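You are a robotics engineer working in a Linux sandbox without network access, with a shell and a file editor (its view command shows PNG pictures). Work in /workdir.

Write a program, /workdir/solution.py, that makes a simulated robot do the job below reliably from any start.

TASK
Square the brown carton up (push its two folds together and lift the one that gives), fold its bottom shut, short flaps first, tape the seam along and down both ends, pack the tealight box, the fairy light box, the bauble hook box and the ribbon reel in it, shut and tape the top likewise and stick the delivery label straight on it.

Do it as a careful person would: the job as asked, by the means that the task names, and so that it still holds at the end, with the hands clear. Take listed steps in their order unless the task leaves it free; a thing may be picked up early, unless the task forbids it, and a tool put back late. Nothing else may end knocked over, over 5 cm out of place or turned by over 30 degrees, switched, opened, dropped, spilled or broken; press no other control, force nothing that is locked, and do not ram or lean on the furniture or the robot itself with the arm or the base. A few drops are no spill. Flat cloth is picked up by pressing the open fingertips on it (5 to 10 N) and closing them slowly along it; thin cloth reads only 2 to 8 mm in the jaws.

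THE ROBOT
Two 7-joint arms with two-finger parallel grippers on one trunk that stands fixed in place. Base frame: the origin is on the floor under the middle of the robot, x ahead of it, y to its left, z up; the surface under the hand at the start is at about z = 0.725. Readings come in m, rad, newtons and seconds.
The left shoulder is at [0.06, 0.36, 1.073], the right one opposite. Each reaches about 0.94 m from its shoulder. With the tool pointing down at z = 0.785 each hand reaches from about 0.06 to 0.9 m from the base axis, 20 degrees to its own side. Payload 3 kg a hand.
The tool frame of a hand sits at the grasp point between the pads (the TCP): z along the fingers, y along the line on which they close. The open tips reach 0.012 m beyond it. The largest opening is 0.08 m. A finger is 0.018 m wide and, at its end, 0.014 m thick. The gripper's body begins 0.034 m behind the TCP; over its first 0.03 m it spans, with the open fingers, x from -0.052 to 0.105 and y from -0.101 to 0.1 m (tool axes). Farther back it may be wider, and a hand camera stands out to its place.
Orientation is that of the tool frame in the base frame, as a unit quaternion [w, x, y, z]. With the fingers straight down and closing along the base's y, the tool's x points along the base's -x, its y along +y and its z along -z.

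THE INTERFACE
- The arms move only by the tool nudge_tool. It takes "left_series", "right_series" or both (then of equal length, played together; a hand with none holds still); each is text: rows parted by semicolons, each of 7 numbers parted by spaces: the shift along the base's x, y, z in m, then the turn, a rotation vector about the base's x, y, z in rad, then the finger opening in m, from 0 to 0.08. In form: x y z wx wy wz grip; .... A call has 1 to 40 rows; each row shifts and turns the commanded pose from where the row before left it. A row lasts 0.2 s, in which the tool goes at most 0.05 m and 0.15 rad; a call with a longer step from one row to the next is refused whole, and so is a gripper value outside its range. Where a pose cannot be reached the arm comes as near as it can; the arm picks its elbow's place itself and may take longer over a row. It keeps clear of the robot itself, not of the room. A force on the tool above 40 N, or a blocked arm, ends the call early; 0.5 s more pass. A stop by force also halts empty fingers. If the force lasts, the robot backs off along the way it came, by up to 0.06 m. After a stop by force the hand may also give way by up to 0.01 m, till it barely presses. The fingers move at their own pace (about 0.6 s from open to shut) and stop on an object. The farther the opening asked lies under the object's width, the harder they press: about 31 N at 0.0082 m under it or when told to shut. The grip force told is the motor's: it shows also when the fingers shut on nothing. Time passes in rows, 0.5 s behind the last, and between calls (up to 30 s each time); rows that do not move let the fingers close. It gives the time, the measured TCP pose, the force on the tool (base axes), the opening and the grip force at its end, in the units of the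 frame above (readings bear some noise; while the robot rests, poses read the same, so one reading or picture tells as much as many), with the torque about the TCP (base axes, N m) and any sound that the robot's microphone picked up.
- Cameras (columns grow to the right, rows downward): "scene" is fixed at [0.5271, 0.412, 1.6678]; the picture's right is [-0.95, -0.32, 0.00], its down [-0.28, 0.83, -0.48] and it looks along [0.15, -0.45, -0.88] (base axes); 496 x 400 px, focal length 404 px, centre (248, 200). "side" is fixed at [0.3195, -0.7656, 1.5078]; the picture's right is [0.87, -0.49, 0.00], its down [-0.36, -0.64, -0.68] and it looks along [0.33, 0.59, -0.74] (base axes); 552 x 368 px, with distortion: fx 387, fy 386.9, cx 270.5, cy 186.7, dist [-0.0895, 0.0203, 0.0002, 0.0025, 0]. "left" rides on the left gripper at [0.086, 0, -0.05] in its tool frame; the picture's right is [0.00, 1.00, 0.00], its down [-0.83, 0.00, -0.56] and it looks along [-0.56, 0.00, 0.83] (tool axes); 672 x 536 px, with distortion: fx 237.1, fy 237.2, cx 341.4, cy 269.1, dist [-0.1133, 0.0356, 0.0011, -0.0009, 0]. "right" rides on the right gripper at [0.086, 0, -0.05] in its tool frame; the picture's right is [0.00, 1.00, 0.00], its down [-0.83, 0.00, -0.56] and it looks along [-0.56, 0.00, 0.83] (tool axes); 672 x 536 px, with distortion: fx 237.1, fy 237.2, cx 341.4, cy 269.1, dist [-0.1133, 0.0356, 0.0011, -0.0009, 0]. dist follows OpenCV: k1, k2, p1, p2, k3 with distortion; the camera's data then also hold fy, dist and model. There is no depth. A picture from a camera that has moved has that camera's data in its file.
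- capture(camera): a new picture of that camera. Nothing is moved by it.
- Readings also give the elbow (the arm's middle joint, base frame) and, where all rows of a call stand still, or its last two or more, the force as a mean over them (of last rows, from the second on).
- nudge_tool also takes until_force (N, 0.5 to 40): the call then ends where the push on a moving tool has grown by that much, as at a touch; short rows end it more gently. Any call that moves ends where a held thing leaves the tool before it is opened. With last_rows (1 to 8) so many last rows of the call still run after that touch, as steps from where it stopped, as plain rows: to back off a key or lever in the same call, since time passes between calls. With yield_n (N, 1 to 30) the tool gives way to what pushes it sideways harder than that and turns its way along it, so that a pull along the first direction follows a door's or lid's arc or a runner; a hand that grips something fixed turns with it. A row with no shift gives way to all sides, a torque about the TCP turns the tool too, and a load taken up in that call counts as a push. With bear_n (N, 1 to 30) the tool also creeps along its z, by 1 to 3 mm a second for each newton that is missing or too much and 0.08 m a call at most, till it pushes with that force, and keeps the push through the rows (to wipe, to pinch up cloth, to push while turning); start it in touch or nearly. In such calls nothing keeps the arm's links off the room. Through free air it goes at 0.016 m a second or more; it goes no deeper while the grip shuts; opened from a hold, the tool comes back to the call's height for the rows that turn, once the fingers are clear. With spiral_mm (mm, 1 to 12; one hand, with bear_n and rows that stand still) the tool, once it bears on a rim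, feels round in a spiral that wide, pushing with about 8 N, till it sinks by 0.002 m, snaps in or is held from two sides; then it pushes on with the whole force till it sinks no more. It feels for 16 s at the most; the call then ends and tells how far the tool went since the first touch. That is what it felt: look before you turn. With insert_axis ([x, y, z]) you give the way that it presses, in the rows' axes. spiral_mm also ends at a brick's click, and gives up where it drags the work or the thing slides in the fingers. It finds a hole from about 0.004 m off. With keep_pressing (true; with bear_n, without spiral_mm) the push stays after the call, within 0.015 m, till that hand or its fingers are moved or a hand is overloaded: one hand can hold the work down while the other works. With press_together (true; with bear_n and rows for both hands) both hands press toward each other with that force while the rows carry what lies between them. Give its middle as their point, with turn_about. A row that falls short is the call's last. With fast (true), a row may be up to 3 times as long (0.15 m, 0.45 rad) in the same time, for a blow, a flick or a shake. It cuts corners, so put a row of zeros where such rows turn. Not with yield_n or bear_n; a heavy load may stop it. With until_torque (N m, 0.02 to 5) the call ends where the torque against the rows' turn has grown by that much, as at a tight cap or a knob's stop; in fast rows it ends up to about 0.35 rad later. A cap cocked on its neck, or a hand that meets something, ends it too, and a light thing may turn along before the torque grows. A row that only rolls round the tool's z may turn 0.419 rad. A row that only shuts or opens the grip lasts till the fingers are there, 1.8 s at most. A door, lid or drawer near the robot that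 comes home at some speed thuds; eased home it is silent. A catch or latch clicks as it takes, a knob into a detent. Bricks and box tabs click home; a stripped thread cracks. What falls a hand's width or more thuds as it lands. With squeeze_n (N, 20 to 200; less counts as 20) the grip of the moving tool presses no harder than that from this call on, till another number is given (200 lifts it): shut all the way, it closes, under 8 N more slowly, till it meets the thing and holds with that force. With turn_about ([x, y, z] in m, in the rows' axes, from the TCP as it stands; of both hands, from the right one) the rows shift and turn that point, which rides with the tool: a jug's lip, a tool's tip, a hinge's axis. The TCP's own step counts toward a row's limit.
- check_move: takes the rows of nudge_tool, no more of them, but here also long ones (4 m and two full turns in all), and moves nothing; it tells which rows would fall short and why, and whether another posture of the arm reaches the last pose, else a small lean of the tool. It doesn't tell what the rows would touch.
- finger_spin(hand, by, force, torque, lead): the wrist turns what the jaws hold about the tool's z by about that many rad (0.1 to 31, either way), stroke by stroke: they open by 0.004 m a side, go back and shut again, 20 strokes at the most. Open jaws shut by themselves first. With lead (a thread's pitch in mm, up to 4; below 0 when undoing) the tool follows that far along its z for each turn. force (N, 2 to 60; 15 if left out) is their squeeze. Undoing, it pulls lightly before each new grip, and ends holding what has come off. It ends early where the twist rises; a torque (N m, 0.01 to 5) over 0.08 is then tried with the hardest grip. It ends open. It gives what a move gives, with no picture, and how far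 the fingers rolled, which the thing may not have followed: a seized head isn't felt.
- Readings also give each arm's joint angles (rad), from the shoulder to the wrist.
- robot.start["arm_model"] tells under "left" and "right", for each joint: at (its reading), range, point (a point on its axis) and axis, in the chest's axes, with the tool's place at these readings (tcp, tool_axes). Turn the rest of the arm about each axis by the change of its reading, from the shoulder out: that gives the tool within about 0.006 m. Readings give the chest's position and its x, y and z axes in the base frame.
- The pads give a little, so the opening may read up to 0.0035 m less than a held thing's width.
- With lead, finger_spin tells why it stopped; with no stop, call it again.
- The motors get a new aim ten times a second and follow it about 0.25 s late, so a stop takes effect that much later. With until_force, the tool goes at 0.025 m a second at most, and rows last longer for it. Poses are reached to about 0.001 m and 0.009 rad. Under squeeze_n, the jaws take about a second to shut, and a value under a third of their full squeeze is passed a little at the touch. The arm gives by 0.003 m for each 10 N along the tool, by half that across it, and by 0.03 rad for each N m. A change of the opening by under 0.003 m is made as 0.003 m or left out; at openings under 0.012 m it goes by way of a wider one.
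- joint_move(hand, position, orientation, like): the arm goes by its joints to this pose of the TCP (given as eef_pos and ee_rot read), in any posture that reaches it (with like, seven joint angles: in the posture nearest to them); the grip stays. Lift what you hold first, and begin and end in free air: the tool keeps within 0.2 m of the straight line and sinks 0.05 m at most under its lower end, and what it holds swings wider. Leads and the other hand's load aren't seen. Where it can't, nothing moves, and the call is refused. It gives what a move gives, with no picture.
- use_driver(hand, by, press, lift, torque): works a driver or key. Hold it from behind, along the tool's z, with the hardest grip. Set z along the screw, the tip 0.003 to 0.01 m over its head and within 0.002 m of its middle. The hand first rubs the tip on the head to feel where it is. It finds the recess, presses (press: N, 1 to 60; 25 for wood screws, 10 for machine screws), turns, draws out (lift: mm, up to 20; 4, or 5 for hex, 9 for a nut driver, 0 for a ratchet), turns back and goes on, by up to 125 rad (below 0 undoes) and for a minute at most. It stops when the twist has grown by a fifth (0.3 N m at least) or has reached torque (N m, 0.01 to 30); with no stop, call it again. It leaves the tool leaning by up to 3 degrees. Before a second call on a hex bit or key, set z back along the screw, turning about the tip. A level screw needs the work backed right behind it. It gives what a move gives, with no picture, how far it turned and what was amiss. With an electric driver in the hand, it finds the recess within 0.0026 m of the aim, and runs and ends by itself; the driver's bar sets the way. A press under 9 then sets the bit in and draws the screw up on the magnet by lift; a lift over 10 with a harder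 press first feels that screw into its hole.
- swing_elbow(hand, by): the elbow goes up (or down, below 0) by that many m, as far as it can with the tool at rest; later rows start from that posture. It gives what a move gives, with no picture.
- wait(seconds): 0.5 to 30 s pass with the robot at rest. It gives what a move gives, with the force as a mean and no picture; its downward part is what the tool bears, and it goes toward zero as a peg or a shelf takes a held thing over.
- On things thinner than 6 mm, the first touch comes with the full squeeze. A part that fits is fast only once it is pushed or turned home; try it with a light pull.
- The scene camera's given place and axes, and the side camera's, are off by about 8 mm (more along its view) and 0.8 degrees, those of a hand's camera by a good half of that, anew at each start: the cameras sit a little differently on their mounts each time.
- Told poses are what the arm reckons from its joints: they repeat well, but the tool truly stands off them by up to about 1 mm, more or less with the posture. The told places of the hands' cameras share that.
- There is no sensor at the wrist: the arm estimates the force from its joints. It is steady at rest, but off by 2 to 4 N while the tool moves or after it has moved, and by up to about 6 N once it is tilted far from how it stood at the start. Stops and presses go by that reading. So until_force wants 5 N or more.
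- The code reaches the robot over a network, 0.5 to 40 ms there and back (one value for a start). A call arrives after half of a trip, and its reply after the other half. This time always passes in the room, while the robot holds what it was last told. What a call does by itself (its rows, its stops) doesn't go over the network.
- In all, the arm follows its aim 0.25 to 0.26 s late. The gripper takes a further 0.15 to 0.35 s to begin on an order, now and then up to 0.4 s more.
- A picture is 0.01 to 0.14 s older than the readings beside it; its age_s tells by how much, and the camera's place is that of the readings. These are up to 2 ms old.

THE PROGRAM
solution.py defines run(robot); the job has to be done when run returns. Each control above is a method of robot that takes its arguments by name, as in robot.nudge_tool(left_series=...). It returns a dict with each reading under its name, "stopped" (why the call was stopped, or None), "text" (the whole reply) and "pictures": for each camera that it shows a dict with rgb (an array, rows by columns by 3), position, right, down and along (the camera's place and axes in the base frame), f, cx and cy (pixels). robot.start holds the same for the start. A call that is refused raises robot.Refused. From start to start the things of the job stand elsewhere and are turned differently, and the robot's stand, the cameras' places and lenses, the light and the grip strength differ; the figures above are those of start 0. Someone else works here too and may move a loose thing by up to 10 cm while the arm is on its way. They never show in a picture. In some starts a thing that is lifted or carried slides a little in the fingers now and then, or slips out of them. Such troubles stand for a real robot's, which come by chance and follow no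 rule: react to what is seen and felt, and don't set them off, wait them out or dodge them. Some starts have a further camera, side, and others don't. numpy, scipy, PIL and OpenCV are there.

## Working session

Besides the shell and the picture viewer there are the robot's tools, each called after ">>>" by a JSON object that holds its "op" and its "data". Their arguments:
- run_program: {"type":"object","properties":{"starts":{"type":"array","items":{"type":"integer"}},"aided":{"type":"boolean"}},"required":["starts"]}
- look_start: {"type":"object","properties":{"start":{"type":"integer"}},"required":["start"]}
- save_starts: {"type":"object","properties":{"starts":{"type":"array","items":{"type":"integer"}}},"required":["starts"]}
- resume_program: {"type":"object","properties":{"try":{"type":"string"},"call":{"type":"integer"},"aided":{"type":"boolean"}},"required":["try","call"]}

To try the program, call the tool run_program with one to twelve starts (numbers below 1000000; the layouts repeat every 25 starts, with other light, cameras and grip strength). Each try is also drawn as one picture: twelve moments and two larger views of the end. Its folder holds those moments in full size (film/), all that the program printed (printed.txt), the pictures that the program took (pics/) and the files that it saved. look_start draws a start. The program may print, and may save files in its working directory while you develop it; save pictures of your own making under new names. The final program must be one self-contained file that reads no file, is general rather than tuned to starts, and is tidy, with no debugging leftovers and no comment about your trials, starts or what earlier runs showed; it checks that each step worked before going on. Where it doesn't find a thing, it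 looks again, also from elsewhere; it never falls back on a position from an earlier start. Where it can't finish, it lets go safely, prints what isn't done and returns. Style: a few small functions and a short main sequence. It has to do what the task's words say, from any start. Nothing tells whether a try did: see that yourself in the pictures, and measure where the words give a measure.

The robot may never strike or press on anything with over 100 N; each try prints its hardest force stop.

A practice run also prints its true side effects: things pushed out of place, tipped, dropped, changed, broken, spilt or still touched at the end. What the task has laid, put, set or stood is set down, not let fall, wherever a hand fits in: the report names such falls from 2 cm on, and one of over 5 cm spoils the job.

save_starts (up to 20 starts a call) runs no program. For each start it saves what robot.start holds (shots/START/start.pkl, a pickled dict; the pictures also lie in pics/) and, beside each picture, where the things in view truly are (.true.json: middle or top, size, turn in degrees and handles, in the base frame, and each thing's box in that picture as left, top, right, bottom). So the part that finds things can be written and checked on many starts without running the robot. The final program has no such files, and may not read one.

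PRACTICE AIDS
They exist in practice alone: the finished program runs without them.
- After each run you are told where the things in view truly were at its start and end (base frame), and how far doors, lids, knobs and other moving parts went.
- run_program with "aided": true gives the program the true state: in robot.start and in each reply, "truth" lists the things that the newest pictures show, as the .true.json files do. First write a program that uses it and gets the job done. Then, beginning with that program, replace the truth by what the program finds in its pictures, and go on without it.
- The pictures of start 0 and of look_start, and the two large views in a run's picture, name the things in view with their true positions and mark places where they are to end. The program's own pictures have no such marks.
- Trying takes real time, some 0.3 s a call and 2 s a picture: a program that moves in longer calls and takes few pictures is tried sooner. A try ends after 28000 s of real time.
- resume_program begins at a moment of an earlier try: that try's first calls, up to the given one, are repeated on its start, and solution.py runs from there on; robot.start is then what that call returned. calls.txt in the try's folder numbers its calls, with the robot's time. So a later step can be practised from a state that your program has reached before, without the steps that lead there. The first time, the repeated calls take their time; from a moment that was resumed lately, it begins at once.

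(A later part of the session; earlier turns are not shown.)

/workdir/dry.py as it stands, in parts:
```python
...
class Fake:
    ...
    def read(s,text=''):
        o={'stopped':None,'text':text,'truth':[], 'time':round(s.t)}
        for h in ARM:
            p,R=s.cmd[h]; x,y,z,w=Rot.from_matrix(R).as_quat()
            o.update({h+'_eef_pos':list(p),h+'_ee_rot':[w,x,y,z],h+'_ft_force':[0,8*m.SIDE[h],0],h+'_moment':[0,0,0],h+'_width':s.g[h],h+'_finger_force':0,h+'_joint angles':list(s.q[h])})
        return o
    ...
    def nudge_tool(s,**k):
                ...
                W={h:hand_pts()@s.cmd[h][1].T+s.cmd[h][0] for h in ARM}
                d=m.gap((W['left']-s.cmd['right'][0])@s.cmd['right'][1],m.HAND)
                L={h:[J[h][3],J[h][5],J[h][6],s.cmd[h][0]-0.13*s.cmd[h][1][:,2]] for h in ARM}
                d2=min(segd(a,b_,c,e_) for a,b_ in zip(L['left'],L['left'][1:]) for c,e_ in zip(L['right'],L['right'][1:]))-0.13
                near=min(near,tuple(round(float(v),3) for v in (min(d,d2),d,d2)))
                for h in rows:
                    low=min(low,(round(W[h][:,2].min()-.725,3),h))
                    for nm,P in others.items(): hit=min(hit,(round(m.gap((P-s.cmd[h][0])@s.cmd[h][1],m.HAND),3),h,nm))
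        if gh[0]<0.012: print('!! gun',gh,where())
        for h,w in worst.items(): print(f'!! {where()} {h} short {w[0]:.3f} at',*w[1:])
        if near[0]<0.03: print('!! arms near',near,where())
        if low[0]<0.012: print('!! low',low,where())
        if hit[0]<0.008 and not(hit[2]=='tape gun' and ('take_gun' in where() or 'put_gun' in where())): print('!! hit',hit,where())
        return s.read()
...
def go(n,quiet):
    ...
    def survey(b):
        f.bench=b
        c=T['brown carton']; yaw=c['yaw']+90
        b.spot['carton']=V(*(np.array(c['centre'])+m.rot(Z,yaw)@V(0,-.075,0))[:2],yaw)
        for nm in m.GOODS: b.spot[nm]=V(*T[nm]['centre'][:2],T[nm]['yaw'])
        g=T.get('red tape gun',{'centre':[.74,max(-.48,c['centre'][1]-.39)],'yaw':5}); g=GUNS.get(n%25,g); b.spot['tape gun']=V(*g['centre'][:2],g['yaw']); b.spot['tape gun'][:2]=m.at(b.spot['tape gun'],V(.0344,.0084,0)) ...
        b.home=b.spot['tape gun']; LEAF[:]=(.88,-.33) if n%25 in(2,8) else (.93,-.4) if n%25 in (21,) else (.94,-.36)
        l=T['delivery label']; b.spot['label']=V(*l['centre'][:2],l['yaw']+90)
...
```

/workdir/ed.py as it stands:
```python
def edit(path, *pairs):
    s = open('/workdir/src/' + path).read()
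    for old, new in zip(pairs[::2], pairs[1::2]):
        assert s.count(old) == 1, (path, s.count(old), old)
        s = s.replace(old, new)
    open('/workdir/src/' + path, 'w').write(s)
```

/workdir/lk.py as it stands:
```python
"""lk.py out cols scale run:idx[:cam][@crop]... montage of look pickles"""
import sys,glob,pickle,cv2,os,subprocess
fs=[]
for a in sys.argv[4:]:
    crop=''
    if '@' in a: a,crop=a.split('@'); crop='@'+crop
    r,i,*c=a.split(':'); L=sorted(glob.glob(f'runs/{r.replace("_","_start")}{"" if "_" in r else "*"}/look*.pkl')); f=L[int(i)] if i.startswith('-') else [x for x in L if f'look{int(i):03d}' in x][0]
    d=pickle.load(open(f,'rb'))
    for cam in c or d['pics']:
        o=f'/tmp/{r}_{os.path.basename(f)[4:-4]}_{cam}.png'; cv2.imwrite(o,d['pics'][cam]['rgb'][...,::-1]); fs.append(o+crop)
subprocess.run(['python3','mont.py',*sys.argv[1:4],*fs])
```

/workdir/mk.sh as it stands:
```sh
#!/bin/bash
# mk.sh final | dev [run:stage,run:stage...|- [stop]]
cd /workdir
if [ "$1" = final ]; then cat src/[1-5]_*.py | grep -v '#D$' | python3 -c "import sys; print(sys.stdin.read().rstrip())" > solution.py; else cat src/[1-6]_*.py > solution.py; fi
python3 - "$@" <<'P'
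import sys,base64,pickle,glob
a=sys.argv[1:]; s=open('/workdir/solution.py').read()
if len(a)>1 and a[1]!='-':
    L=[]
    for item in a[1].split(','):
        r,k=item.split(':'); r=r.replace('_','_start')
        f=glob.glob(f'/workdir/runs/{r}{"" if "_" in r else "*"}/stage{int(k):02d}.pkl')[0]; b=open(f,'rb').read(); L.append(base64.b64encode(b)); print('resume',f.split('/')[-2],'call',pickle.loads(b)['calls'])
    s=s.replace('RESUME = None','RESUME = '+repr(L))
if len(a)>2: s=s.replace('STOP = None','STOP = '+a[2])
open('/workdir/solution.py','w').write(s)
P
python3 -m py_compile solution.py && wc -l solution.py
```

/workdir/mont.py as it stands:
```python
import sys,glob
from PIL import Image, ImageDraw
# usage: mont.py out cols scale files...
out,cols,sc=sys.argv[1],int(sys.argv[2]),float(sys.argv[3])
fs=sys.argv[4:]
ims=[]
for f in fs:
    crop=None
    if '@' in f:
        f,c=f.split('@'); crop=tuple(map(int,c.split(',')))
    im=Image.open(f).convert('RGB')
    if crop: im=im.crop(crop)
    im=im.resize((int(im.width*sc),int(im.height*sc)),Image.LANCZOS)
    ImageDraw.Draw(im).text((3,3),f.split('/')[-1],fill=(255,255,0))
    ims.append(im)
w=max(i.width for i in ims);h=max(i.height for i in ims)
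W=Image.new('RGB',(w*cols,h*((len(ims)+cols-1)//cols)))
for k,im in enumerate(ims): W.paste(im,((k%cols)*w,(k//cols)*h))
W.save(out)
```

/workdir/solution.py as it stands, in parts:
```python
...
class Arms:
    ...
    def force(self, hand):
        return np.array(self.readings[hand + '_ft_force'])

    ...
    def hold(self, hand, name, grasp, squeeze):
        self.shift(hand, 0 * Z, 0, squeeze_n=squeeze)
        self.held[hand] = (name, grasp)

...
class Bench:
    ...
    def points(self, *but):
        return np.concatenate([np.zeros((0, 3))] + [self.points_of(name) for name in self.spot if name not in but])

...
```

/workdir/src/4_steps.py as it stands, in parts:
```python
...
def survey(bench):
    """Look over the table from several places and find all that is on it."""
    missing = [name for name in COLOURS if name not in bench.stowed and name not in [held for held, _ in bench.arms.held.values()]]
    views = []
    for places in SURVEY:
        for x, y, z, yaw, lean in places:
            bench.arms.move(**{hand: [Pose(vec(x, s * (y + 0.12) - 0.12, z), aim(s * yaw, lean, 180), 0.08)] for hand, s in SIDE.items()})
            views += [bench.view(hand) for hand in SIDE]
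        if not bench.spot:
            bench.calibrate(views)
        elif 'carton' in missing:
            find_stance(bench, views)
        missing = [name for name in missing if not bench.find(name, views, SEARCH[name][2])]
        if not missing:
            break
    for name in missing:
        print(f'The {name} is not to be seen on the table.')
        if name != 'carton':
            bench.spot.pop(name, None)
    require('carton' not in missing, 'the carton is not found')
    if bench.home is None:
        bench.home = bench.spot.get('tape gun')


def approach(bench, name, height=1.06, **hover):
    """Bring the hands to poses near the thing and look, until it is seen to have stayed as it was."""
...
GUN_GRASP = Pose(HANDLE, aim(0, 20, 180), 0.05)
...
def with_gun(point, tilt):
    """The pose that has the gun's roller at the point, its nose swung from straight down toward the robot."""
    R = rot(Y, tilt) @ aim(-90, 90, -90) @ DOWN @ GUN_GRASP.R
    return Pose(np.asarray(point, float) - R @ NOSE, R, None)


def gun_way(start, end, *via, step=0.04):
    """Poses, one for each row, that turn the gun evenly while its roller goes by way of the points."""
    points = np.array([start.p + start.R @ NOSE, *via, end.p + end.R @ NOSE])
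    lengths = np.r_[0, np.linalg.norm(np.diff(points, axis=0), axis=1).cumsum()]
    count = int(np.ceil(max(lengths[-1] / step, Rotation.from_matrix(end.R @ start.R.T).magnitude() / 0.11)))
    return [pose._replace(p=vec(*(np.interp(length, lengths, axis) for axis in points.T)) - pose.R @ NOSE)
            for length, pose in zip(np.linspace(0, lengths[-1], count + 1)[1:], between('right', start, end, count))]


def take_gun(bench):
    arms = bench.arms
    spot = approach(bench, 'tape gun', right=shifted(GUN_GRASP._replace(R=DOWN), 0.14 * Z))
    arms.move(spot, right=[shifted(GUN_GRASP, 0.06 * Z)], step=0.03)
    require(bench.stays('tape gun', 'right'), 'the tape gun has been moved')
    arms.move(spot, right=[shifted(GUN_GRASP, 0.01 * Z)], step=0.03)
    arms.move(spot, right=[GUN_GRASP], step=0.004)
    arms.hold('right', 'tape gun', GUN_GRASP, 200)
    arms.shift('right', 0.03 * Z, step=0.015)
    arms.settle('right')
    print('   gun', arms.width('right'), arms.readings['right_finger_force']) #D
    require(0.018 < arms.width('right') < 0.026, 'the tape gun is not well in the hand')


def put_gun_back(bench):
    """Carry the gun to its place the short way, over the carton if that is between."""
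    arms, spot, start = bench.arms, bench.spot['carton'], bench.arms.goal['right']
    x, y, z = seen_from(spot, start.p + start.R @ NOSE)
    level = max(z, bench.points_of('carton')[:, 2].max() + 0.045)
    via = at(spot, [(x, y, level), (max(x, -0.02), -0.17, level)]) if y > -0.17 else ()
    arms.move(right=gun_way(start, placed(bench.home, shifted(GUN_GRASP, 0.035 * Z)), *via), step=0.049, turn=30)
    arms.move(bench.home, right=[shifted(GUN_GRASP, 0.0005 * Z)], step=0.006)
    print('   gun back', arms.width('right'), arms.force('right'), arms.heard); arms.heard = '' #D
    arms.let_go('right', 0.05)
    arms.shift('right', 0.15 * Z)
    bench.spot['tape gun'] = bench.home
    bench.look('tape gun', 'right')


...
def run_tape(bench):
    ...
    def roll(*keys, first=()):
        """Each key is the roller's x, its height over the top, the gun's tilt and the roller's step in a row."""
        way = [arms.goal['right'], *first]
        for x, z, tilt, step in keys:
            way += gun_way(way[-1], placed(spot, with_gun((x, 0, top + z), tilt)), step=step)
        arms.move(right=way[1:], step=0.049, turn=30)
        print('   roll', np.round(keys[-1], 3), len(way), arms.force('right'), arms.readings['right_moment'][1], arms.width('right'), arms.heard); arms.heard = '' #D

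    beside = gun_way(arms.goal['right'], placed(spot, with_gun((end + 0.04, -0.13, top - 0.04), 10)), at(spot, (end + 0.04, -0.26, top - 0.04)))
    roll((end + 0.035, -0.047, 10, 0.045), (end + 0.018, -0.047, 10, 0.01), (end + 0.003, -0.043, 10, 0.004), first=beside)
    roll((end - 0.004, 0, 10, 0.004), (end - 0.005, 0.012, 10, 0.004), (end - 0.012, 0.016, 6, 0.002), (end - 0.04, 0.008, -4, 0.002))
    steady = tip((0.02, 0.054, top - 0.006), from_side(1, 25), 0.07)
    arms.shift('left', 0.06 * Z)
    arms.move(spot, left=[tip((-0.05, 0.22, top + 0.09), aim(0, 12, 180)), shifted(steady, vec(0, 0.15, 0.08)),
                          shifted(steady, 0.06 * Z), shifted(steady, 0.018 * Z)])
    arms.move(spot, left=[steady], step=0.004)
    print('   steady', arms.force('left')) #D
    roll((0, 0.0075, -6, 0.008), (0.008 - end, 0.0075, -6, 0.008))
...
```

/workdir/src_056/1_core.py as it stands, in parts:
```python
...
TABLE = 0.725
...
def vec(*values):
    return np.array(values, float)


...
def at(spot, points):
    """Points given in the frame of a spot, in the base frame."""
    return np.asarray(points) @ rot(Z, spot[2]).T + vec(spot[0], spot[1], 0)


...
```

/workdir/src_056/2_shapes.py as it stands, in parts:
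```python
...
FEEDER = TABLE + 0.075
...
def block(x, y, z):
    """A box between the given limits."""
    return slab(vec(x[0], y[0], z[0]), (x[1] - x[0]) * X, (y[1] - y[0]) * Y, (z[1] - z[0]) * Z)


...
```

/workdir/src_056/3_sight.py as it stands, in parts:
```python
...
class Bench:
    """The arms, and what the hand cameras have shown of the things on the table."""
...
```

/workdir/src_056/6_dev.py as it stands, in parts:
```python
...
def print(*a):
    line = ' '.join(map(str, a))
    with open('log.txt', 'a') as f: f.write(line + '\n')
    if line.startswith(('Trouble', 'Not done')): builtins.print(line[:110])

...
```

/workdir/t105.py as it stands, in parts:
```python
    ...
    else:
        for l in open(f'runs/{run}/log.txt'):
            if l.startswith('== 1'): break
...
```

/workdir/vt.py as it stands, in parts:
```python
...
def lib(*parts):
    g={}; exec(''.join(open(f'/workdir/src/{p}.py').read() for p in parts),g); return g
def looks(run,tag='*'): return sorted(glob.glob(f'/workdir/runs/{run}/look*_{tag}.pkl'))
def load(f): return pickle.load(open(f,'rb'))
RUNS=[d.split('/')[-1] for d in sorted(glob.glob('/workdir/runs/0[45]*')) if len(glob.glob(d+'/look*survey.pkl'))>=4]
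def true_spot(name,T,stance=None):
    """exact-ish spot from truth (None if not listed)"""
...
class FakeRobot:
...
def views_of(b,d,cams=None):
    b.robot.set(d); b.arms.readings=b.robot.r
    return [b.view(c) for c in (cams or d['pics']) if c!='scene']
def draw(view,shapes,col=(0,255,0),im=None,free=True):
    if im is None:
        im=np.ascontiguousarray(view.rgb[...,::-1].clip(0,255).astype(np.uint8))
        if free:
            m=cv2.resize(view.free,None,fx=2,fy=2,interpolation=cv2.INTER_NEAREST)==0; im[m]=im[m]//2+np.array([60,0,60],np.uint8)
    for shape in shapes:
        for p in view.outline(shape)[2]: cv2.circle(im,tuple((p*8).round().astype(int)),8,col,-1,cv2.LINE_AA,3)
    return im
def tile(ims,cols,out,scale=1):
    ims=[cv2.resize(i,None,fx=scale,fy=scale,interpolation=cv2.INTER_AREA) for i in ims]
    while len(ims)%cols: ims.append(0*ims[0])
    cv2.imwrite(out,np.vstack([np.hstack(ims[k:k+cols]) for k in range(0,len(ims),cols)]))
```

```bash
cd /workdir; python3 - <<'E'
from vt import *
import re
G={}
for d in sorted(glob.glob('runs/0[45]*')):
    n=int(d.split('start')[1])%25
    for f in sorted(glob.glob(d+'/look*survey.pkl'))[:8]:
        T=load(f).get('truth') or {}
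        if 'red tape gun' in T: G[n]=true_spot('tape gun',T)
    if n not in G and '05' in d:
        try:
            m=[re.match(r'   sight tape gun \d+ [\d.]+ \[(.*?)\]',l) for l in open(d+'/log.txt')]; m=[x for x in m if x]
            if len(m)>1: G[n]=np.array(m[1][1].split(),float)
        except FileNotFoundError: pass
print({k:[round(float(x),3) for x in v] for k,v in sorted(G.items())})
import json; json.dump({k:list(map(float,v)) for k,v in G.items()},open('guns.json','w'))
s=open('dry.py').read()
s=s.replace("        b.home=b.spot['tape gun'];","        GJ=json.load(open('/workdir/guns.json')); b.spot['tape gun']=V(*GJ.get(str(n%25),b.spot['tape gun']))\n        b.home=b.spot['tape gun'];")
s=s.replace("if gh[0]<0.012:","if gh[0]<0.012 and gh[:3]!=(0.002,'left',2):")
open('dry.py','w').write(s)
from ed import edit
edit('4_steps.py',"approach(bench, 'tape gun', right=","approach(bench, 'tape gun', 0.95, right=")
E
cat src/[1-5]_*.py > solution.py; time TAPE="0 0 0" python3 dry.py $(seq 0 24) 2>&1 | grep -v "run_tape:116[456]$" | grep -B3 "!!" | cut -c1-200;  TAPE="0.015 -0.01 7" python3 dry.py 3 17 | cut -c1-200; TAPE="-0.015 0.01 -7" python3 dry.py 3 17 | cut -c1-200
```

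```text
{0: [0.877, -0.391, -12.0], 1: [0.791, -0.396, 9.0], 2: [0.885, -0.461, -6.0], 3: [0.759, -0.372, 5.0], 4: [0.76, -0.472, -4.0], 5: [0.803, -0.395, 10.0], 6: [0.774, -0.467, 3.0], 7: [0.804, -0.423, -4.0], 8: [0.824, -0.455, 5.0], 9: [0.758, -0.472, 4.876], 10: [0.759, -0.472, 5.0], 11: [0.759, -0.421, 5.001], 12: [0.767, -0.396, 9.0], 13: [0.796, -0.428, 3.0], 14: [0.855, -0.432, 1.585], 15: [0.79, -0.444, -6.366], 16: [0.733, -0.445, 1.599], 17: [0.861, -0.424, 2.0], 18: [0.759, -0.472, 5.0], 19: [0.89, -0.475, 8.0], 20: [0.799, -0.447, -0.669], 21: [0.738, -0.459, 26.0], 22: [0.791, -0.471, 0.0], 23: [0.819, -0.405, 16.0], 24: [0.872, -0.428, 3.121]}
start 0 done 64 calls 178 s
start 1 done 64 calls 177 s
!! gun (0.01, 'feeder', 4, 6) tape:1207/run_tape:1176/put_gun_back:1116
!! gun (0.01, 'feeder', 4, 6) tape:1207/run_tape:1176/put_gun_back:1116
--
start 9 done 64 calls 177 s
start 10 done 64 calls 177 s
start 11 done 64 calls 177 s
!! gun (0.009, 'feeder', 0, 2) tape:1206/take_gun:1103
!! gun (0.005, 'feeder', 4, 6) tape:1207/run_tape:1176/put_gun_back:1116
!! gun (0.009, 'feeder', 0, 2) tape:1206/take_gun:1103
!! gun (0.005, 'feeder', 4, 6) tape:1207/run_tape:1176/put_gun_back:1116
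--
start 21 done 64 calls 178 s
start 22 done 64 calls 177 s
start 23 done 64 calls 178 s
!! gun (0.001, 'feeder', 0, 2) tape:1206/take_gun:1103
!! hit (np.float64(0.002), 'right', 'label') tape:1206/take_gun:1103
!! gun (-0.009, 'feeder', 5, 6) tape:1207/run_tape:1176/put_gun_back:1116
!! hit (np.float64(-0.001), 'right', 'label') tape:1207/run_tape:1176/put_gun_back:1116
!! gun (0.001, 'feeder', 0, 2) tape:1206/take_gun:1103
!! hit (np.float64(0.002), 'right', 'label') tape:1206/take_gun:1103
!! gun (-0.009, 'feeder', 5, 6) tape:1207/run_tape:1176/put_gun_back:1116
!! hit (np.float64(-0.001), 'right', 'label') tape:1207/run_tape:1176/put_gun_back:1116
!! tape:1207/run_tape:1161/roll:1157 right short 0.035 at [ 0.88  -0.28   1.037] [-0.49  1.39  1.21  0.64  0.04  1.49  1.72]
!! arms near (0.025, 0.025, 0.117) tape:1207/run_tape:1161/roll:1157
!! tape:1207/run_tape:1162/roll:1157 right short 0.081 at [ 0.756 -0.15   1.096] [ 0.03  1.35 -0.36  0.13  1.57  1.75  1.58]
!! arms near (0.022, 0.022, 0.088) tape:1207/run_tape:1164
!! arms near (0.029, 0.029, 0.116) tape:1207/run_tape:1165
!! tape:1207/run_tape:1169/roll:1157 right short 0.230 at [ 0.571 -0.15   1.096] [ 0.03  1.3  -0.38  0.13  1.57  2.06  1.59]
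!! tape:1207/run_tape:1170/roll:1157 right short 0.433 at [ 0.388 -0.15   1.027] [-0.01  1.53 -0.19  0.13  1.57  2.14  0.41]
!! tape:1207/run_tape:1172/roll:1157 right short 0.422 at [ 0.401 -0.15   1.009] [-0.02  1.59 -0.17  0.13  1.57  2.12  0.35]
!! tape:1207/run_tape:1173/roll:1157 right short 0.413 at [ 0.407 -0.15   0.99 ] [-0.02  1.64 -0.16  0.13  1.57  2.1   0.32]
!! tape:1207/run_tape:1174/roll:1157 right short 0.365 at [ 0.441 -0.15   1.035] [ 0.03  1.41 -0.35  0.13  1.57  2.15  1.09]
!! tape:1207/run_tape:1176/put_gun_back:1115 right short 0.372 at [ 0.417 -0.124  1.093] [ 0.17  1.15 -0.58  0.13  1.57  2.17  1.23]
!! tape:1207/run_tape:1176/put_gun_back:1116 right short 0.195 at [ 0.684 -0.404  0.783] [-0.01  1.7  -1.23  0.13  1.32  1.41 -0.25]
!! tape:1207/run_tape:1176/put_gun_back:1118/let_go:191 right short 0.191 at [ 0.684 -0.404  0.754] [-0.09  1.7  -0.04  0.13  0.11  1.3  -0.21]
!! tape:1207/run_tape:1176/put_gun_back:1119 right short 0.200 at [ 0.684 -0.404  0.867] [-0.01  1.56 -1.5   0.13  1.56  1.62 -0.24]
!! tape:1208/is_taped:1185/inspect_carton:792/approach:779 right short 0.196 at [ 0.684 -0.404  0.943] [-0.01  1.42 -1.52  0.13  1.56  1.76 -0.24]
!! tape:1208/is_taped:1189 right short 0.134 at [ 0.641 -0.362  1.093] [-0.    1.15 -1.41  0.13  1.56  2.25 -1.64]
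!! tape:1208/is_taped:1191 right short 0.134 at [ 0.641 -0.362  1.093] [-0.    1.15 -1.41  0.13  1.56  2.25 -1.64]
!! inspect_carton:792/approach:779 right short 0.154 at [ 0.641 -0.362  1.019] [-0.    1.27 -1.41  0.13  1.56  2.17 -1.66]
!! tape:1204/park:725 right short 0.144 at [ 0.641 -0.362  1.06 ] [-0.    1.2  -1.41  0.13  1.56  2.22 -1.65]
!! gun (-0.005, 'left', 8, 30) tape:1207/run_tape:1161/roll:1157
!! tape:1207/run_tape:1161/roll:1157 right short 0.036 at [ 0.88  -0.28   0.964] [-0.46  1.48  1.17  0.61  0.03  1.47  1.64]
!! arms near (0.007, 0.007, 0.097) tape:1207/run_tape:1161/roll:1157
!! arms near (0.022, 0.022, 0.072) tape:1207/run_tape:1164
!! arms near (0.029, 0.029, 0.097) tape:1207/run_tape:1165
start 3 done 64 calls 177 s
!! tape:1207/run_tape:1161/roll:1157 right short 0.037 at [ 0.88  -0.28   1.037] [-0.44  1.41  1.21  0.56  0.03  1.53  1.72]
!! arms near (0.022, 0.022, 0.072) tape:1207/run_tape:1164
!! arms near (0.029, 0.029, 0.097) tape:1207/run_tape:1165
!! tape:1207/run_tape:1161/roll:1157 right short 0.034 at [ 0.88  -0.28   0.964] [-0.5   1.47  1.18  0.68  0.02  1.44  1.64]
!! arms near (0.022, 0.022, 0.072) tape:1207/run_tape:1164
!! arms near (0.029, 0.029, 0.097) tape:1207/run_tape:1165
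start 17 done 65 calls 184 s
!! arms near (0.022, 0.022, 0.075) tape:1207/run_tape:1164
!! arms near (0.029, 0.029, 0.097) tape:1207/run_tape:1165
!! gun (0.01, 'carton', 13, 19) tape:1207/run_tape:1176/put_gun_back:1115
!! arms near (0.022, 0.022, 0.075) tape:1207/run_tape:1164
!! arms near (0.029, 0.029, 0.097) tape:1207/run_tape:1165
start 3 done 64 calls 178 s
!! arms near (0.022, 0.022, 0.075) tape:1207/run_tape:1164
!! arms near (0.029, 0.029, 0.097) tape:1207/run_tape:1165
!! arms near (0.022, 0.022, 0.075) tape:1207/run_tape:1164
!! arms near (0.029, 0.029, 0.097) tape:1207/run_tape:1165
start 17 done 64 calls 178 s
real	0m54.918s
user	0m51.262s
sys	0m0.227s
```

```bash
cd /workdir; ls runs/056_start124 | grep -i "gun"; python3 - <<'E'
from vt import *
g=lib('1_core','2_shapes','3_sight'); globals().update({k:v for k,v in g.items() if not k.startswith('__')})
ims=[]
for f in sorted(glob.glob('runs/056_start124/look*take_gun*'))[:2]+looks('056_start124','survey')[5:8:2]:
    d=load(f); b=Bench(FakeRobot(d)); st=d['state']; b.mounts=st['mounts']; 
    v=views_of(b,d)[0]
    F=[at(vec(.821,-.603,-5),block((-.04,.07),(-.05,.05),(TABLE,FEEDER)))]
    ims.append(draw(v,[F],free=False))
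tile(ims,2,'/tmp/a.png')
E
```

```text
look042_take_gun_approach.pkl
look043_take_gun_stays.pkl
```

View /tmp/a.png

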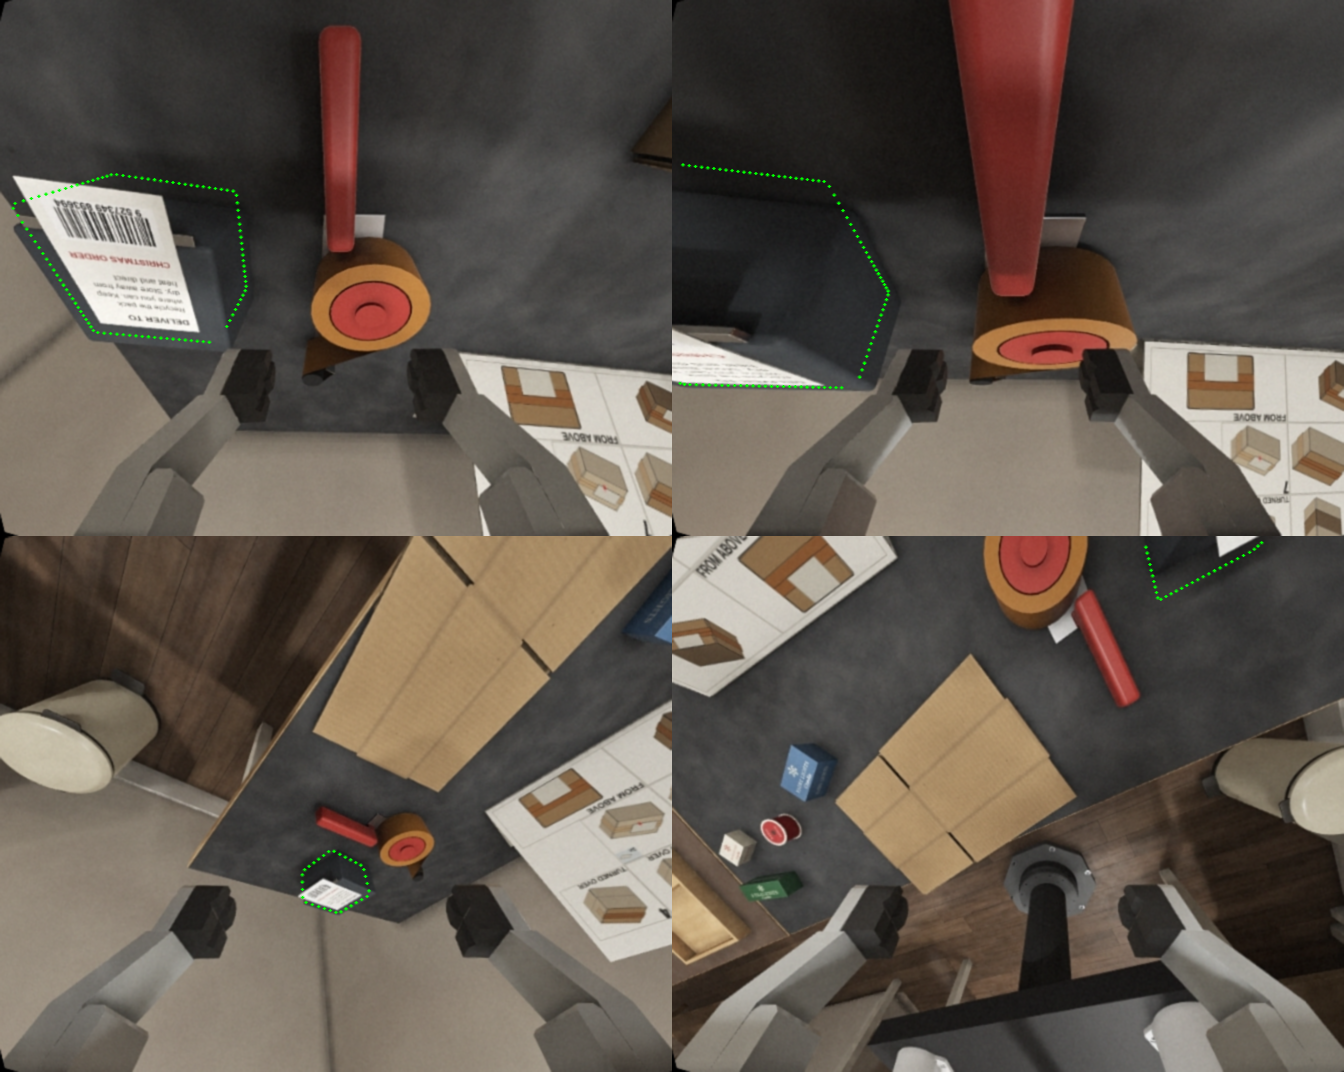

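```bash
cd /workdir; grep "sight label\|sight tape gun\|gun 0" runs/056_start124/log.txt | head -12; cat runs/056_start124/printed.txt | head; python3 lk.py /tmp/a.png 2 1 056_124:43; ls runs/056_start124/film; sed -n 134,148p runs/056_start124/calls.txt
```

```text
   sight tape gun 8 1.05 [ 0.867  -0.4321  4.3892] 
   sight label 8 0.92 [ 0.8284 -0.6186 -5.5624] 
   sight tape gun 8 1.8 [ 0.8724 -0.4277  3.1206] 
   sight label 8 1.81 [ 0.8208 -0.6037 -5.1393] 
   sight tape gun 8 1.79 [ 0.8723 -0.4274  3.2209] 
   sight label 8 1.8 [ 0.8203 -0.6035 -5.2112] 
   sight tape gun 1 1.76 [ 0.8724 -0.4277  3.313 ] 
   sight tape gun 1 1.89 [ 0.8739 -0.4274  3.2445] 
   gun 0.022 41.3
   sight tape gun 8 1.66 [  0.8916  -0.3097 159.1012] 
   sight label 8 1.78 [ 0.8203 -0.6037 -5.4303] 
   sight tape gun 8 1.64 [  0.8906  -0.3096 159.0926] 
Trouble: stopped in row 1 (left hand): the held thing left the tool; the commanded pose is now the measured on
Trouble: stopped in row 30 (right hand): the held thing left the tool; the commanded pose is now the measured 
Trouble: right hand out of reach, approached as far as the arm can: row 6 (row 6: the arm is stretched; short 
Trouble: right hand out of reach, approached as far as the arm can: row 6 (row 6: the arm is stretched; short 
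Trouble: right hand out of reach, approached as far as the arm can: row 6 (row 6: the arm is stretched; short 
Trouble: right hand out of reach, approached as far as the arm can: row 6 (row 6: the arm is stretched; short 
Not done tape the bottom
00_0s.png
01_25s.png
02_50s.png
03_68s.png
04_95s.png
05_115s.png
06_165s.png
07_200s.png
08_254s.png
09_307s.png
10_388s.png
11_434s.png
134 286.2 s capture
135 290.6 s nudge_tool
136 290.7 s capture
137 291.9 s nudge_tool
138 292.0 s capture
139 293.0 s nudge_tool
140 294.1 s nudge_tool
141 295.8 s nudge_tool
142 296.7 s nudge_tool
143 298.6 s nudge_tool
144 305.0 s nudge_tool
145 306.6 s wait
146 311.9 s nudge_tool
147 313.6 s nudge_tool
148 313.7 s capture
```

```bash
cd /workdir; python3 - <<'E'
from ed import edit
edit('4_steps.py',"with_gun((end + 0.04, -0.13, top - 0.04), 10)), at(spot, (end + 0.04, -0.26, top - 0.04)))","with_gun((end + 0.035, -0.12, top - 0.04), -5)), at(spot, (end + 0.04, -0.26, top - 0.04)))",
"    roll((end + 0.035, -0.047, 10, 0.045), (end + 0.018, -0.047, 10, 0.01),","    roll((end + 0.032, -0.047, 6, 0.04), (end + 0.018, -0.047, 10, 0.008),",
"""    arms.hold('right', 'tape gun', GUN_GRASP, 200)
""","""    print('   at gun', arms.force('right')) #D
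    arms.hold('right', 'tape gun', GUN_GRASP, 200)
""")
E
cat src/[1-5]_*.py > solution.py;  for t in "0 0 0" "0.015 -0.01 7" "0.02 0 -5" "-0.015 0.01 -7"; do echo == $t; TAPE="$t" python3 dry.py 3 17 19 21| grep -v "run_tape:116[56]$" | cut -c1-200; done
```

```text
== 0 0 0
!! gun (0.008, 'left', 10, 30) tape:1208/run_tape:1162/roll:1158
!! arms near (0.026, 0.026, 0.114) tape:1208/run_tape:1162/roll:1158
start 3 done 64 calls 177 s
start 17 done 64 calls 178 s
start 19 done 64 calls 178 s
start 21 done 64 calls 178 s
== 0.015 -0.01 7
!! gun (0.001, 'left', 9, 30) tape:1208/run_tape:1162/roll:1158
!! tape:1208/run_tape:1162/roll:1158 right short 0.003 at [ 0.858 -0.15   1.03 ] [-0.2   1.46  1.22  0.41  0.02  1.44  1.77]
!! arms near (0.012, 0.012, 0.107) tape:1208/run_tape:1162/roll:1158
!! tape:1208/run_tape:1163/roll:1158 right short 0.081 at [ 0.756 -0.15   1.096] [ 0.03  1.35 -0.36  0.13  1.57  1.75  1.58]
!! tape:1208/run_tape:1170/roll:1158 right short 0.230 at [ 0.571 -0.15   1.096] [ 0.03  1.3  -0.38  0.13  1.57  2.06  1.59]
!! tape:1208/run_tape:1171/roll:1158 right short 0.433 at [ 0.388 -0.15   1.027] [-0.01  1.53 -0.19  0.13  1.57  2.14  0.41]
!! tape:1208/run_tape:1173/roll:1158 right short 0.422 at [ 0.401 -0.15   1.009] [-0.02  1.59 -0.17  0.13  1.57  2.12  0.35]
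!! tape:1208/run_tape:1174/roll:1158 right short 0.413 at [ 0.407 -0.15   0.99 ] [-0.02  1.64 -0.16  0.13  1.57  2.1   0.32]
!! tape:1208/run_tape:1175/roll:1158 right short 0.365 at [ 0.441 -0.15   1.035] [ 0.03  1.41 -0.35  0.13  1.57  2.15  1.09]
!! tape:1208/run_tape:1177/put_gun_back:1116 right short 0.372 at [ 0.417 -0.124  1.093] [ 0.17  1.15 -0.58  0.13  1.57  2.17  1.23]
!! tape:1208/run_tape:1177/put_gun_back:1117 right short 0.195 at [ 0.684 -0.404  0.783] [-0.01  1.7  -1.23  0.13  1.32  1.41 -0.25]
!! tape:1208/run_tape:1177/put_gun_back:1119/let_go:191 right short 0.191 at [ 0.684 -0.404  0.754] [-0.09  1.7  -0.04  0.13  0.11  1.3  -0.21]
!! tape:1208/run_tape:1177/put_gun_back:1120 right short 0.200 at [ 0.684 -0.404  0.867] [-0.01  1.56 -1.5   0.13  1.56  1.62 -0.24]
!! tape:1209/is_taped:1186/inspect_carton:792/approach:779 right short 0.196 at [ 0.684 -0.404  0.943] [-0.01  1.42 -1.52  0.13  1.56  1.76 -0.24]
!! tape:1209/is_taped:1190 right short 0.134 at [ 0.641 -0.362  1.093] [-0.    1.15 -1.41  0.13  1.56  2.25 -1.64]
!! tape:1209/is_taped:1192 right short 0.134 at [ 0.641 -0.362  1.093] [-0.    1.15 -1.41  0.13  1.56  2.25 -1.64]
!! inspect_carton:792/approach:779 right short 0.154 at [ 0.641 -0.362  1.019] [-0.    1.27 -1.41  0.13  1.56  2.17 -1.66]
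!! tape:1205/park:725 right short 0.144 at [ 0.641 -0.362  1.06 ] [-0.    1.2  -1.41  0.13  1.56  2.22 -1.65]
!! gun (-0.011, 'left', 8, 30) tape:1208/run_tape:1162/roll:1158
!! tape:1208/run_tape:1162/roll:1158 right short 0.004 at [ 0.858 -0.15   0.957] [-0.18  1.55  1.21  0.39  0.01  1.41  1.69]
!! arms near (-0.003, -0.003, 0.087) tape:1208/run_tape:1162/roll:1158
start 3 done 64 calls 177 s
!! tape:1208/run_tape:1162/roll:1158 right short 0.003 at [ 0.858 -0.15   1.03 ] [-0.2   1.45  1.22  0.42  0.03  1.44  1.77]
!! tape:1208/run_tape:1163/roll:1158 right short 0.081 at [ 0.756 -0.15   1.096] [ 0.03  1.35 -0.36  0.13  1.57  1.75  1.58]
!! tape:1208/run_tape:1170/roll:1158 right short 0.230 at [ 0.57  -0.15   1.096] [ 0.03  1.3  -0.38  0.13  1.57  2.06  1.59]
!! tape:1208/run_tape:1171/roll:1158 right short 0.433 at [ 0.388 -0.15   1.027] [-0.01  1.53 -0.19  0.13  1.57  2.14  0.41]
!! tape:1208/run_tape:1173/roll:1158 right short 0.422 at [ 0.401 -0.15   1.009] [-0.02  1.59 -0.17  0.13  1.57  2.12  0.35]
!! tape:1208/run_tape:1174/roll:1158 right short 0.414 at [ 0.407 -0.15   0.99 ] [-0.02  1.64 -0.16  0.13  1.57  2.1   0.32]
!! tape:1208/run_tape:1175/roll:1158 right short 0.365 at [ 0.441 -0.15   1.035] [ 0.03  1.41 -0.35  0.13  1.57  2.15  1.09]
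!! tape:1208/run_tape:1177/put_gun_back:1116 right short 0.370 at [ 0.43  -0.137  1.069] [ 0.09  1.27 -0.46  0.13  1.57  2.16  1.18]
!! tape:1208/run_tape:1177/put_gun_back:1117 right short 0.106 at [ 0.785 -0.452  0.783] [-0.07  1.7  -1.04  0.13  1.14  1.21 -0.25]
!! tape:1208/run_tape:1177/put_gun_back:1119/let_go:191 right short 0.102 at [ 0.785 -0.452  0.754] [-0.14  1.7  -0.02  0.13  0.09  1.13 -0.21]
!! tape:1208/run_tape:1177/put_gun_back:1120 right short 0.113 at [ 0.785 -0.452  0.867] [-0.06  1.59 -1.49  0.13  1.56  1.41 -0.25]
!! tape:1209/is_taped:1186/inspect_carton:792/approach:779 right short 0.134 at [ 0.641 -0.362  1.093] [-0.    1.15 -1.41  0.13  1.56  2.25 -1.64]
!! tape:1209/is_taped:1190 right short 0.134 at [ 0.641 -0.362  1.093] [-0.    1.15 -1.41  0.13  1.56  2.25 -1.64]
!! tape:1209/is_taped:1192 right short 0.134 at [ 0.641 -0.362  1.093] [-0.    1.15 -1.41  0.13  1.56  2.25 -1.64]
!! inspect_carton:792/approach:779 right short 0.154 at [ 0.641 -0.362  1.019] [-0.    1.27 -1.41  0.13  1.56  2.17 -1.66]
!! tape:1205/park:725 right short 0.144 at [ 0.641 -0.362  1.06 ] [-0.    1.2  -1.41  0.13  1.56  2.22 -1.65]
!! tape:1208/run_tape:1162/roll:1158 right short 0.004 at [ 0.858 -0.15   0.957] [-0.18  1.55  1.21  0.39  0.01  1.41  1.69]
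start 17 done 64 calls 178 s
!! tape:1208/run_tape:1162/roll:1158 right short 0.003 at [ 0.858 -0.15   1.03 ] [-0.2   1.46  1.22  0.41  0.02  1.44  1.77]
!! tape:1208/run_tape:1163/roll:1158 right short 0.081 at [ 0.756 -0.15   1.096] [ 0.03  1.35 -0.36  0.13  1.57  1.75  1.58]
!! tape:1208/run_tape:1170/roll:1158 right short 0.230 at [ 0.571 -0.15   1.096] [ 0.03  1.3  -0.38  0.13  1.57  2.06  1.59]
!! tape:1208/run_tape:1171/roll:1158 right short 0.433 at [ 0.388 -0.15   1.027] [-0.01  1.53 -0.19  0.13  1.57  2.14  0.41]
!! tape:1208/run_tape:1173/roll:1158 right short 0.422 at [ 0.401 -0.15   1.009] [-0.02  1.59 -0.17  0.13  1.57  2.12  0.35]
!! tape:1208/run_tape:1174/roll:1158 right short 0.413 at [ 0.407 -0.15   0.99 ] [-0.02  1.64 -0.16  0.13  1.57  2.1   0.32]
!! tape:1208/run_tape:1175/roll:1158 right short 0.365 at [ 0.441 -0.15   1.035] [ 0.03  1.41 -0.35  0.13  1.57  2.15  1.09]
!! tape:1208/run_tape:1177/put_gun_back:1116 right short 0.370 at [ 0.43  -0.138  1.069] [ 0.09  1.27 -0.45  0.13  1.57  2.16  1.17]
!! tape:1208/run_tape:1177/put_gun_back:1117 right short 0.068 at [ 0.817 -0.511  0.783] [-0.16  1.7  -1.01  0.13  1.18  1.16 -0.46]
!! tape:1208/run_tape:1177/put_gun_back:1119/let_go:191 right short 0.064 at [ 0.817 -0.511  0.754] [-0.22  1.7  -0.02  0.13  0.17  1.09 -0.42]
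!! tape:1208/run_tape:1177/put_gun_back:1120 right short 0.075 at [ 0.817 -0.511  0.904] [-0.15  1.53 -1.43  0.13  1.56  1.4  -0.44]
!! tape:1209/is_taped:1186/inspect_carton:792/approach:779 right short 0.134 at [ 0.641 -0.362  1.093] [-0.    1.15 -1.41  0.13  1.56  2.25 -1.64]
!! tape:1209/is_taped:1190 right short 0.134 at [ 0.641 -0.362  1.093] [-0.    1.15 -1.41  0.13  1.56  2.25 -1.64]
!! tape:1209/is_taped:1192 right short 0.134 at [ 0.641 -0.362  1.093] [-0.    1.15 -1.41  0.13  1.56  2.25 -1.64]
!! inspect_carton:792/approach:779 right short 0.154 at [ 0.641 -0.362  1.019] [-0.    1.27 -1.41  0.13  1.56  2.17 -1.66]
!! tape:1205/park:725 right short 0.144 at [ 0.641 -0.362  1.06 ] [-0.    1.2  -1.41  0.13  1.56  2.22 -1.65]
!! tape:1208/run_tape:1162/roll:1158 right short 0.004 at [ 0.858 -0.15   0.957] [-0.18  1.55  1.21  0.39  0.01  1.41  1.69]
start 19 done 64 calls 178 s
!! tape:1208/run_tape:1162/roll:1158 right short 0.003 at [ 0.858 -0.15   1.03 ] [-0.2   1.46  1.22  0.41  0.02  1.44  1.77]
!! tape:1208/run_tape:1163/roll:1158 right short 0.081 at [ 0.756 -0.15   1.096] [ 0.03  1.35 -0.36  0.13  1.57  1.75  1.58]
!! tape:1208/run_tape:1170/roll:1158 right short 0.230 at [ 0.571 -0.15   1.096] [ 0.03  1.3  -0.38  0.13  1.57  2.06  1.59]
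!! tape:1208/run_tape:1171/roll:1158 right short 0.433 at [ 0.388 -0.15   1.027] [-0.01  1.53 -0.19  0.13  1.57  2.14  0.41]
!! tape:1208/run_tape:1173/roll:1158 right short 0.422 at [ 0.401 -0.15   1.009] [-0.02  1.59 -0.17  0.13  1.57  2.12  0.35]
!! tape:1208/run_tape:1174/roll:1158 right short 0.413 at [ 0.407 -0.15   0.99 ] [-0.02  1.64 -0.16  0.13  1.57  2.1   0.32]
!! tape:1208/run_tape:1175/roll:1158 right short 0.365 at [ 0.441 -0.15   1.035] [ 0.03  1.41 -0.35  0.13  1.57  2.15  1.09]
!! tape:1208/run_tape:1177/put_gun_back:1116 right short 0.377 at [ 0.413 -0.129  1.086] [ 0.14  1.19 -0.54  0.13  1.57  2.18  1.17]
!! tape:1208/run_tape:1177/put_gun_back:1117 right short 0.168 at [ 0.68  -0.516  0.783] [-0.25  1.7  -1.28  0.13  1.56  1.49 -0.91]
!! tape:1208/run_tape:1177/put_gun_back:1119/let_go:191 right short 0.164 at [ 0.68  -0.516  0.754] [-0.3   1.7  -0.33  0.13  0.61  1.38 -0.9 ]
!! tape:1208/run_tape:1177/put_gun_back:1120 right short 0.173 at [ 0.68  -0.516  0.867] [-0.25  1.55 -1.32  0.13  1.56  1.66 -0.87]
!! tape:1209/is_taped:1186/inspect_carton:792/approach:779 right short 0.169 at [ 0.68  -0.516  0.943] [-0.25  1.42 -1.34  0.13  1.56  1.79 -0.84]
!! tape:1209/is_taped:1190 right short 0.134 at [ 0.641 -0.363  1.093] [-0.    1.15 -1.41  0.13  1.56  2.25 -1.64]
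!! tape:1209/is_taped:1192 right short 0.134 at [ 0.641 -0.363  1.093] [-0.    1.15 -1.41  0.13  1.56  2.25 -1.64]
!! inspect_carton:792/approach:779 right short 0.154 at [ 0.641 -0.363  1.019] [-0.    1.27 -1.41  0.13  1.56  2.17 -1.66]
!! tape:1205/park:725 right short 0.144 at [ 0.641 -0.363  1.06 ] [-0.    1.2  -1.41  0.13  1.56  2.22 -1.65]
!! gun (0.011, 'left', 12, 32) tape:1208/run_tape:1162/roll:1158
!! tape:1208/run_tape:1162/roll:1158 right short 0.004 at [ 0.858 -0.15   0.957] [-0.18  1.55  1.21  0.39  0.01  1.41  1.69]
!! arms near (0.029, 0.029, 0.112) tape:1208/run_tape:1162/roll:1158
start 21 done 64 calls 178 s
== 0.02 0 -5
!! gun (0.009, 'carton', 12, 18) tape:1208/run_tape:1177/put_gun_back:1116
start 3 done 65 calls 178 s
start 17 done 64 calls 178 s
start 19 done 64 calls 179 s
start 21 done 64 calls 178 s
== -0.015 0.01 -7
!! gun (0.01, 'carton', 13, 19) tape:1208/run_tape:1177/put_gun_back:1116
start 3 done 64 calls 178 s
start 17 done 64 calls 178 s
start 19 done 64 calls 179 s
start 21 done 64 calls 178 s
```

```bash
cd /workdir; python3 - <<'E'
from ed import edit
edit('4_steps.py','''def gun_way(start, end, *via, step=0.04):
    """Poses, one for each row, that turn the gun evenly while its roller goes by way of the points."""''','''def gun_way(start, end, *via, step=0.04, lag=1.0):
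    """Poses, one for each row, that turn the gun evenly while its roller goes by way of the points, with a lag above 1 late."""''',
"max(lengths[-1] / step,","max(lag * lengths[-1] / step,",
"zip(np.linspace(0, lengths[-1], count + 1)[1:], between","zip(lengths[-1] * np.linspace(0, 1, count + 1)[1:] ** lag, between",
"at(spot, (end + 0.04, -0.26, top - 0.04)))","at(spot, (end + 0.04, -0.26, top - 0.04)), lag=1.5)",
"(max(x, -0.02), -0.17, level)]) if y > -0.17 else ()","(max(x, -0.02), -0.18, level)]) if y > -0.18 else ()")
E
cat src/[1-5]_*.py > solution.py;  for t in "0 0 0" "0.01 -0.01 3"; do echo == $t; TAPE="$t" python3 dry.py 3 0 2 12 17 19 21 24| grep -v "run_tape:116[56]$\|done\|take_gun\|put_gun_back:1117" | cut -c1-120 | head -12; done; ./mk.sh dev 056_107:12 13
```

```text
== 0 0 0
== 0.01 -0.01 3
resume 056_start107 call 337
1590 solution.py
```

>>> {"op": "resume_program", "data": {"try": "056_start107", "call": 337}}

```text
start 107: the program crashed; ended at 691 s after 0 calls; force stops 0; side effects: none; picture: runs/057_start107/film.png
truly, at the start (base frame, m): brown carton middle [0.693, -0.047, 0.727], turned -70.0 degrees; tealight box middle [0.677, 0.342, 0.743], turned 114.0 degrees; brown carton inside top [0.651, -0.062, 0.803], turned -70.0 degrees; fairy light box middle [0.749, 0.154, 0.745], turned -110.0 degrees; bauble hook box middle [0.631, 0.132, 0.737], turned -94.0 degrees; ribbon reel middle [0.909, 0.226, 0.74], turned -49.0 degrees; delivery label middle [0.878, -0.595, 0.8], turned -90.0 degrees; brown carton back bottom flap middle [0.659, -0.218, 0.736], turned to 0.0 degrees (shut 90.0, open 0.0); brown carton left bottom flap middle [0.601, -0.043, 0.733], turned to 0.0 degrees (shut 90.0, open 0.0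); brown carton front bottom flap middle [0.609, -0.077, 0.727], turned to 0.0 degrees (shut 90.0, open 0.0); brown carton left wall middle [0.681, -0.014, 0.733], turned to 2.0 degrees (shut 90.0, open 0.0); brown carton back wall middle [0.743, -0.188, 0.736], turned to 178.0 degrees (shut 90.0, open 0.0); brown carton left top flap middle [0.761, 0.014, 0.733], turned to 0.0 degrees (shut 90.0, open 0.0); brown carton front top flap middle [0.776, -0.017, 0.727], turned to 0.0 degrees (shut 90.0, open 0.0); brown carton back top flap middle [0.827, -0.158, 0.736], turned to 0.0 degrees (shut 90.0, open 0.0); red tape gun middle [0.769, -0.429, 0.754], turned -4.0 degrees
truly, at the end (base frame, m): brown carton middle [0.649, -0.059, 0.777], turned -7.0 degrees; tealight box middle [0.669, -0.138, 0.749], turned -102.0 degrees; brown carton inside top [0.64, -0.135, 0.733], turned -7.0 degrees; fairy light box middle [0.607, -0.137, 0.752], turned -92.0 degrees; bauble hook box middle [0.647, -0.099, 0.781], turned 84.0 degrees; ribbon reel middle [0.638, -0.169, 0.784], turned -124.0 degrees; delivery label middle [0.878, -0.595, 0.8], turned -90.0 degrees; brown carton front top flap middle [0.646, -0.087, 0.854], turned to 47.7 degrees (shut 90.0, open 0.0); brown carton back top flap middle [0.634, -0.184, 0.854], turned to 47.5 degrees (shut 90.0, open 0.0); brown carton back wall middle [0.631, -0.211, 0.777], turned to 90.2 degrees (shut 90.0, open 0.0); brown carton left top flap middle [0.567, -0.127, 0.826], turned to 86.8 degrees (shut 90.0, open 0.0); brown carton right top flap middle [0.713, -0.144, 0.826], turned to 86.8 degrees (shut 90.0, open 0.0); brown carton left wall middle [0.529, -0.122, 0.777], turned to 89.8 degrees (shut 90.0, open 0.0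); brown carton front bottom flap middle [0.644, -0.097, 0.727], turned to 90.0 degrees (shut 90.0, open 0.0); red tape gun middle [0.77, -0.43, 0.754], turned -4.0 degrees; brown carton back bottom flap middle [0.636, -0.174, 0.727], turned to 90.0 degrees (shut 90.0, open 0.0)
truly, parts that move: brown carton back bottom flap turns from 90 (shut) to 0 (open) degrees: 0 at the start, -99.6 to 90.3 on the way, 90 at the end; brown carton left bottom flap turns from 90 (shut) to 0 (open) degrees: 0 at the start, 0 to 103.3 on the way, 89.7 at the end; brown carton front bottom flap turns from 90 (shut) to 0 (open) degrees: 0 at the start, -98.7 to 90.3 on the way, 90 at the end; brown carton left wall turns from 90 (shut) to 0 (open) degrees: 2 at the start, 2 to 135 on the way, 89.8 at the end; brown carton back wall turns from 90 (shut) to 0 (open) degrees: 178 at the start, 45 to 178 on the way, 90.2 at the end; brown carton left top flap turns from 90 (shut) to 0 (open) degrees: 0 at the start, -84.7 to 102.9 on the way, 86.8 at the end; brown carton front top flap turns from 90 (shut) to 0 (open) degrees: 0 at the start, -98.4 to 89.1 on the way, 47.7 at the end; brown carton back top flap turns from 90 (shut) to 0 (open) degrees: 0 at the start, -98.3 to 89.3 on the way, 47.5 at the end
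Traceback (most recent call last):
  File "solution.py", line 1587, in run
    if not attempt(bench, f, *a):
           ~~~~~~~^^^^^^^^^^^^^^
  File "solution.py", line 1529, in attempt
    step(bench, *arguments)
    ~~~~^^^^^^^^^^^^^^^^^^^
  File "solution.py", line 1204, in tape
    tidy_gun(bench)
    ~~~~~~~~^^^^^^^
  File "solution.py", line 1128, in tidy_gun
    if apart(bench.spot['tape gun'], bench.home) > 0.03:
       ~~~~~^^^^^^^^^^^^^^^^^^^^^^^^^^^^^^^^^^^^
  File "solution.py", line 88, in apart
    return np.hypot(*(spot[:2] - other[:2])) + 0.1 * abs(np.radians(wrap(spot[2] - other[2])))
                                 ~~~~~^^^^
TypeError: 'NoneType' object is not subscriptable
```

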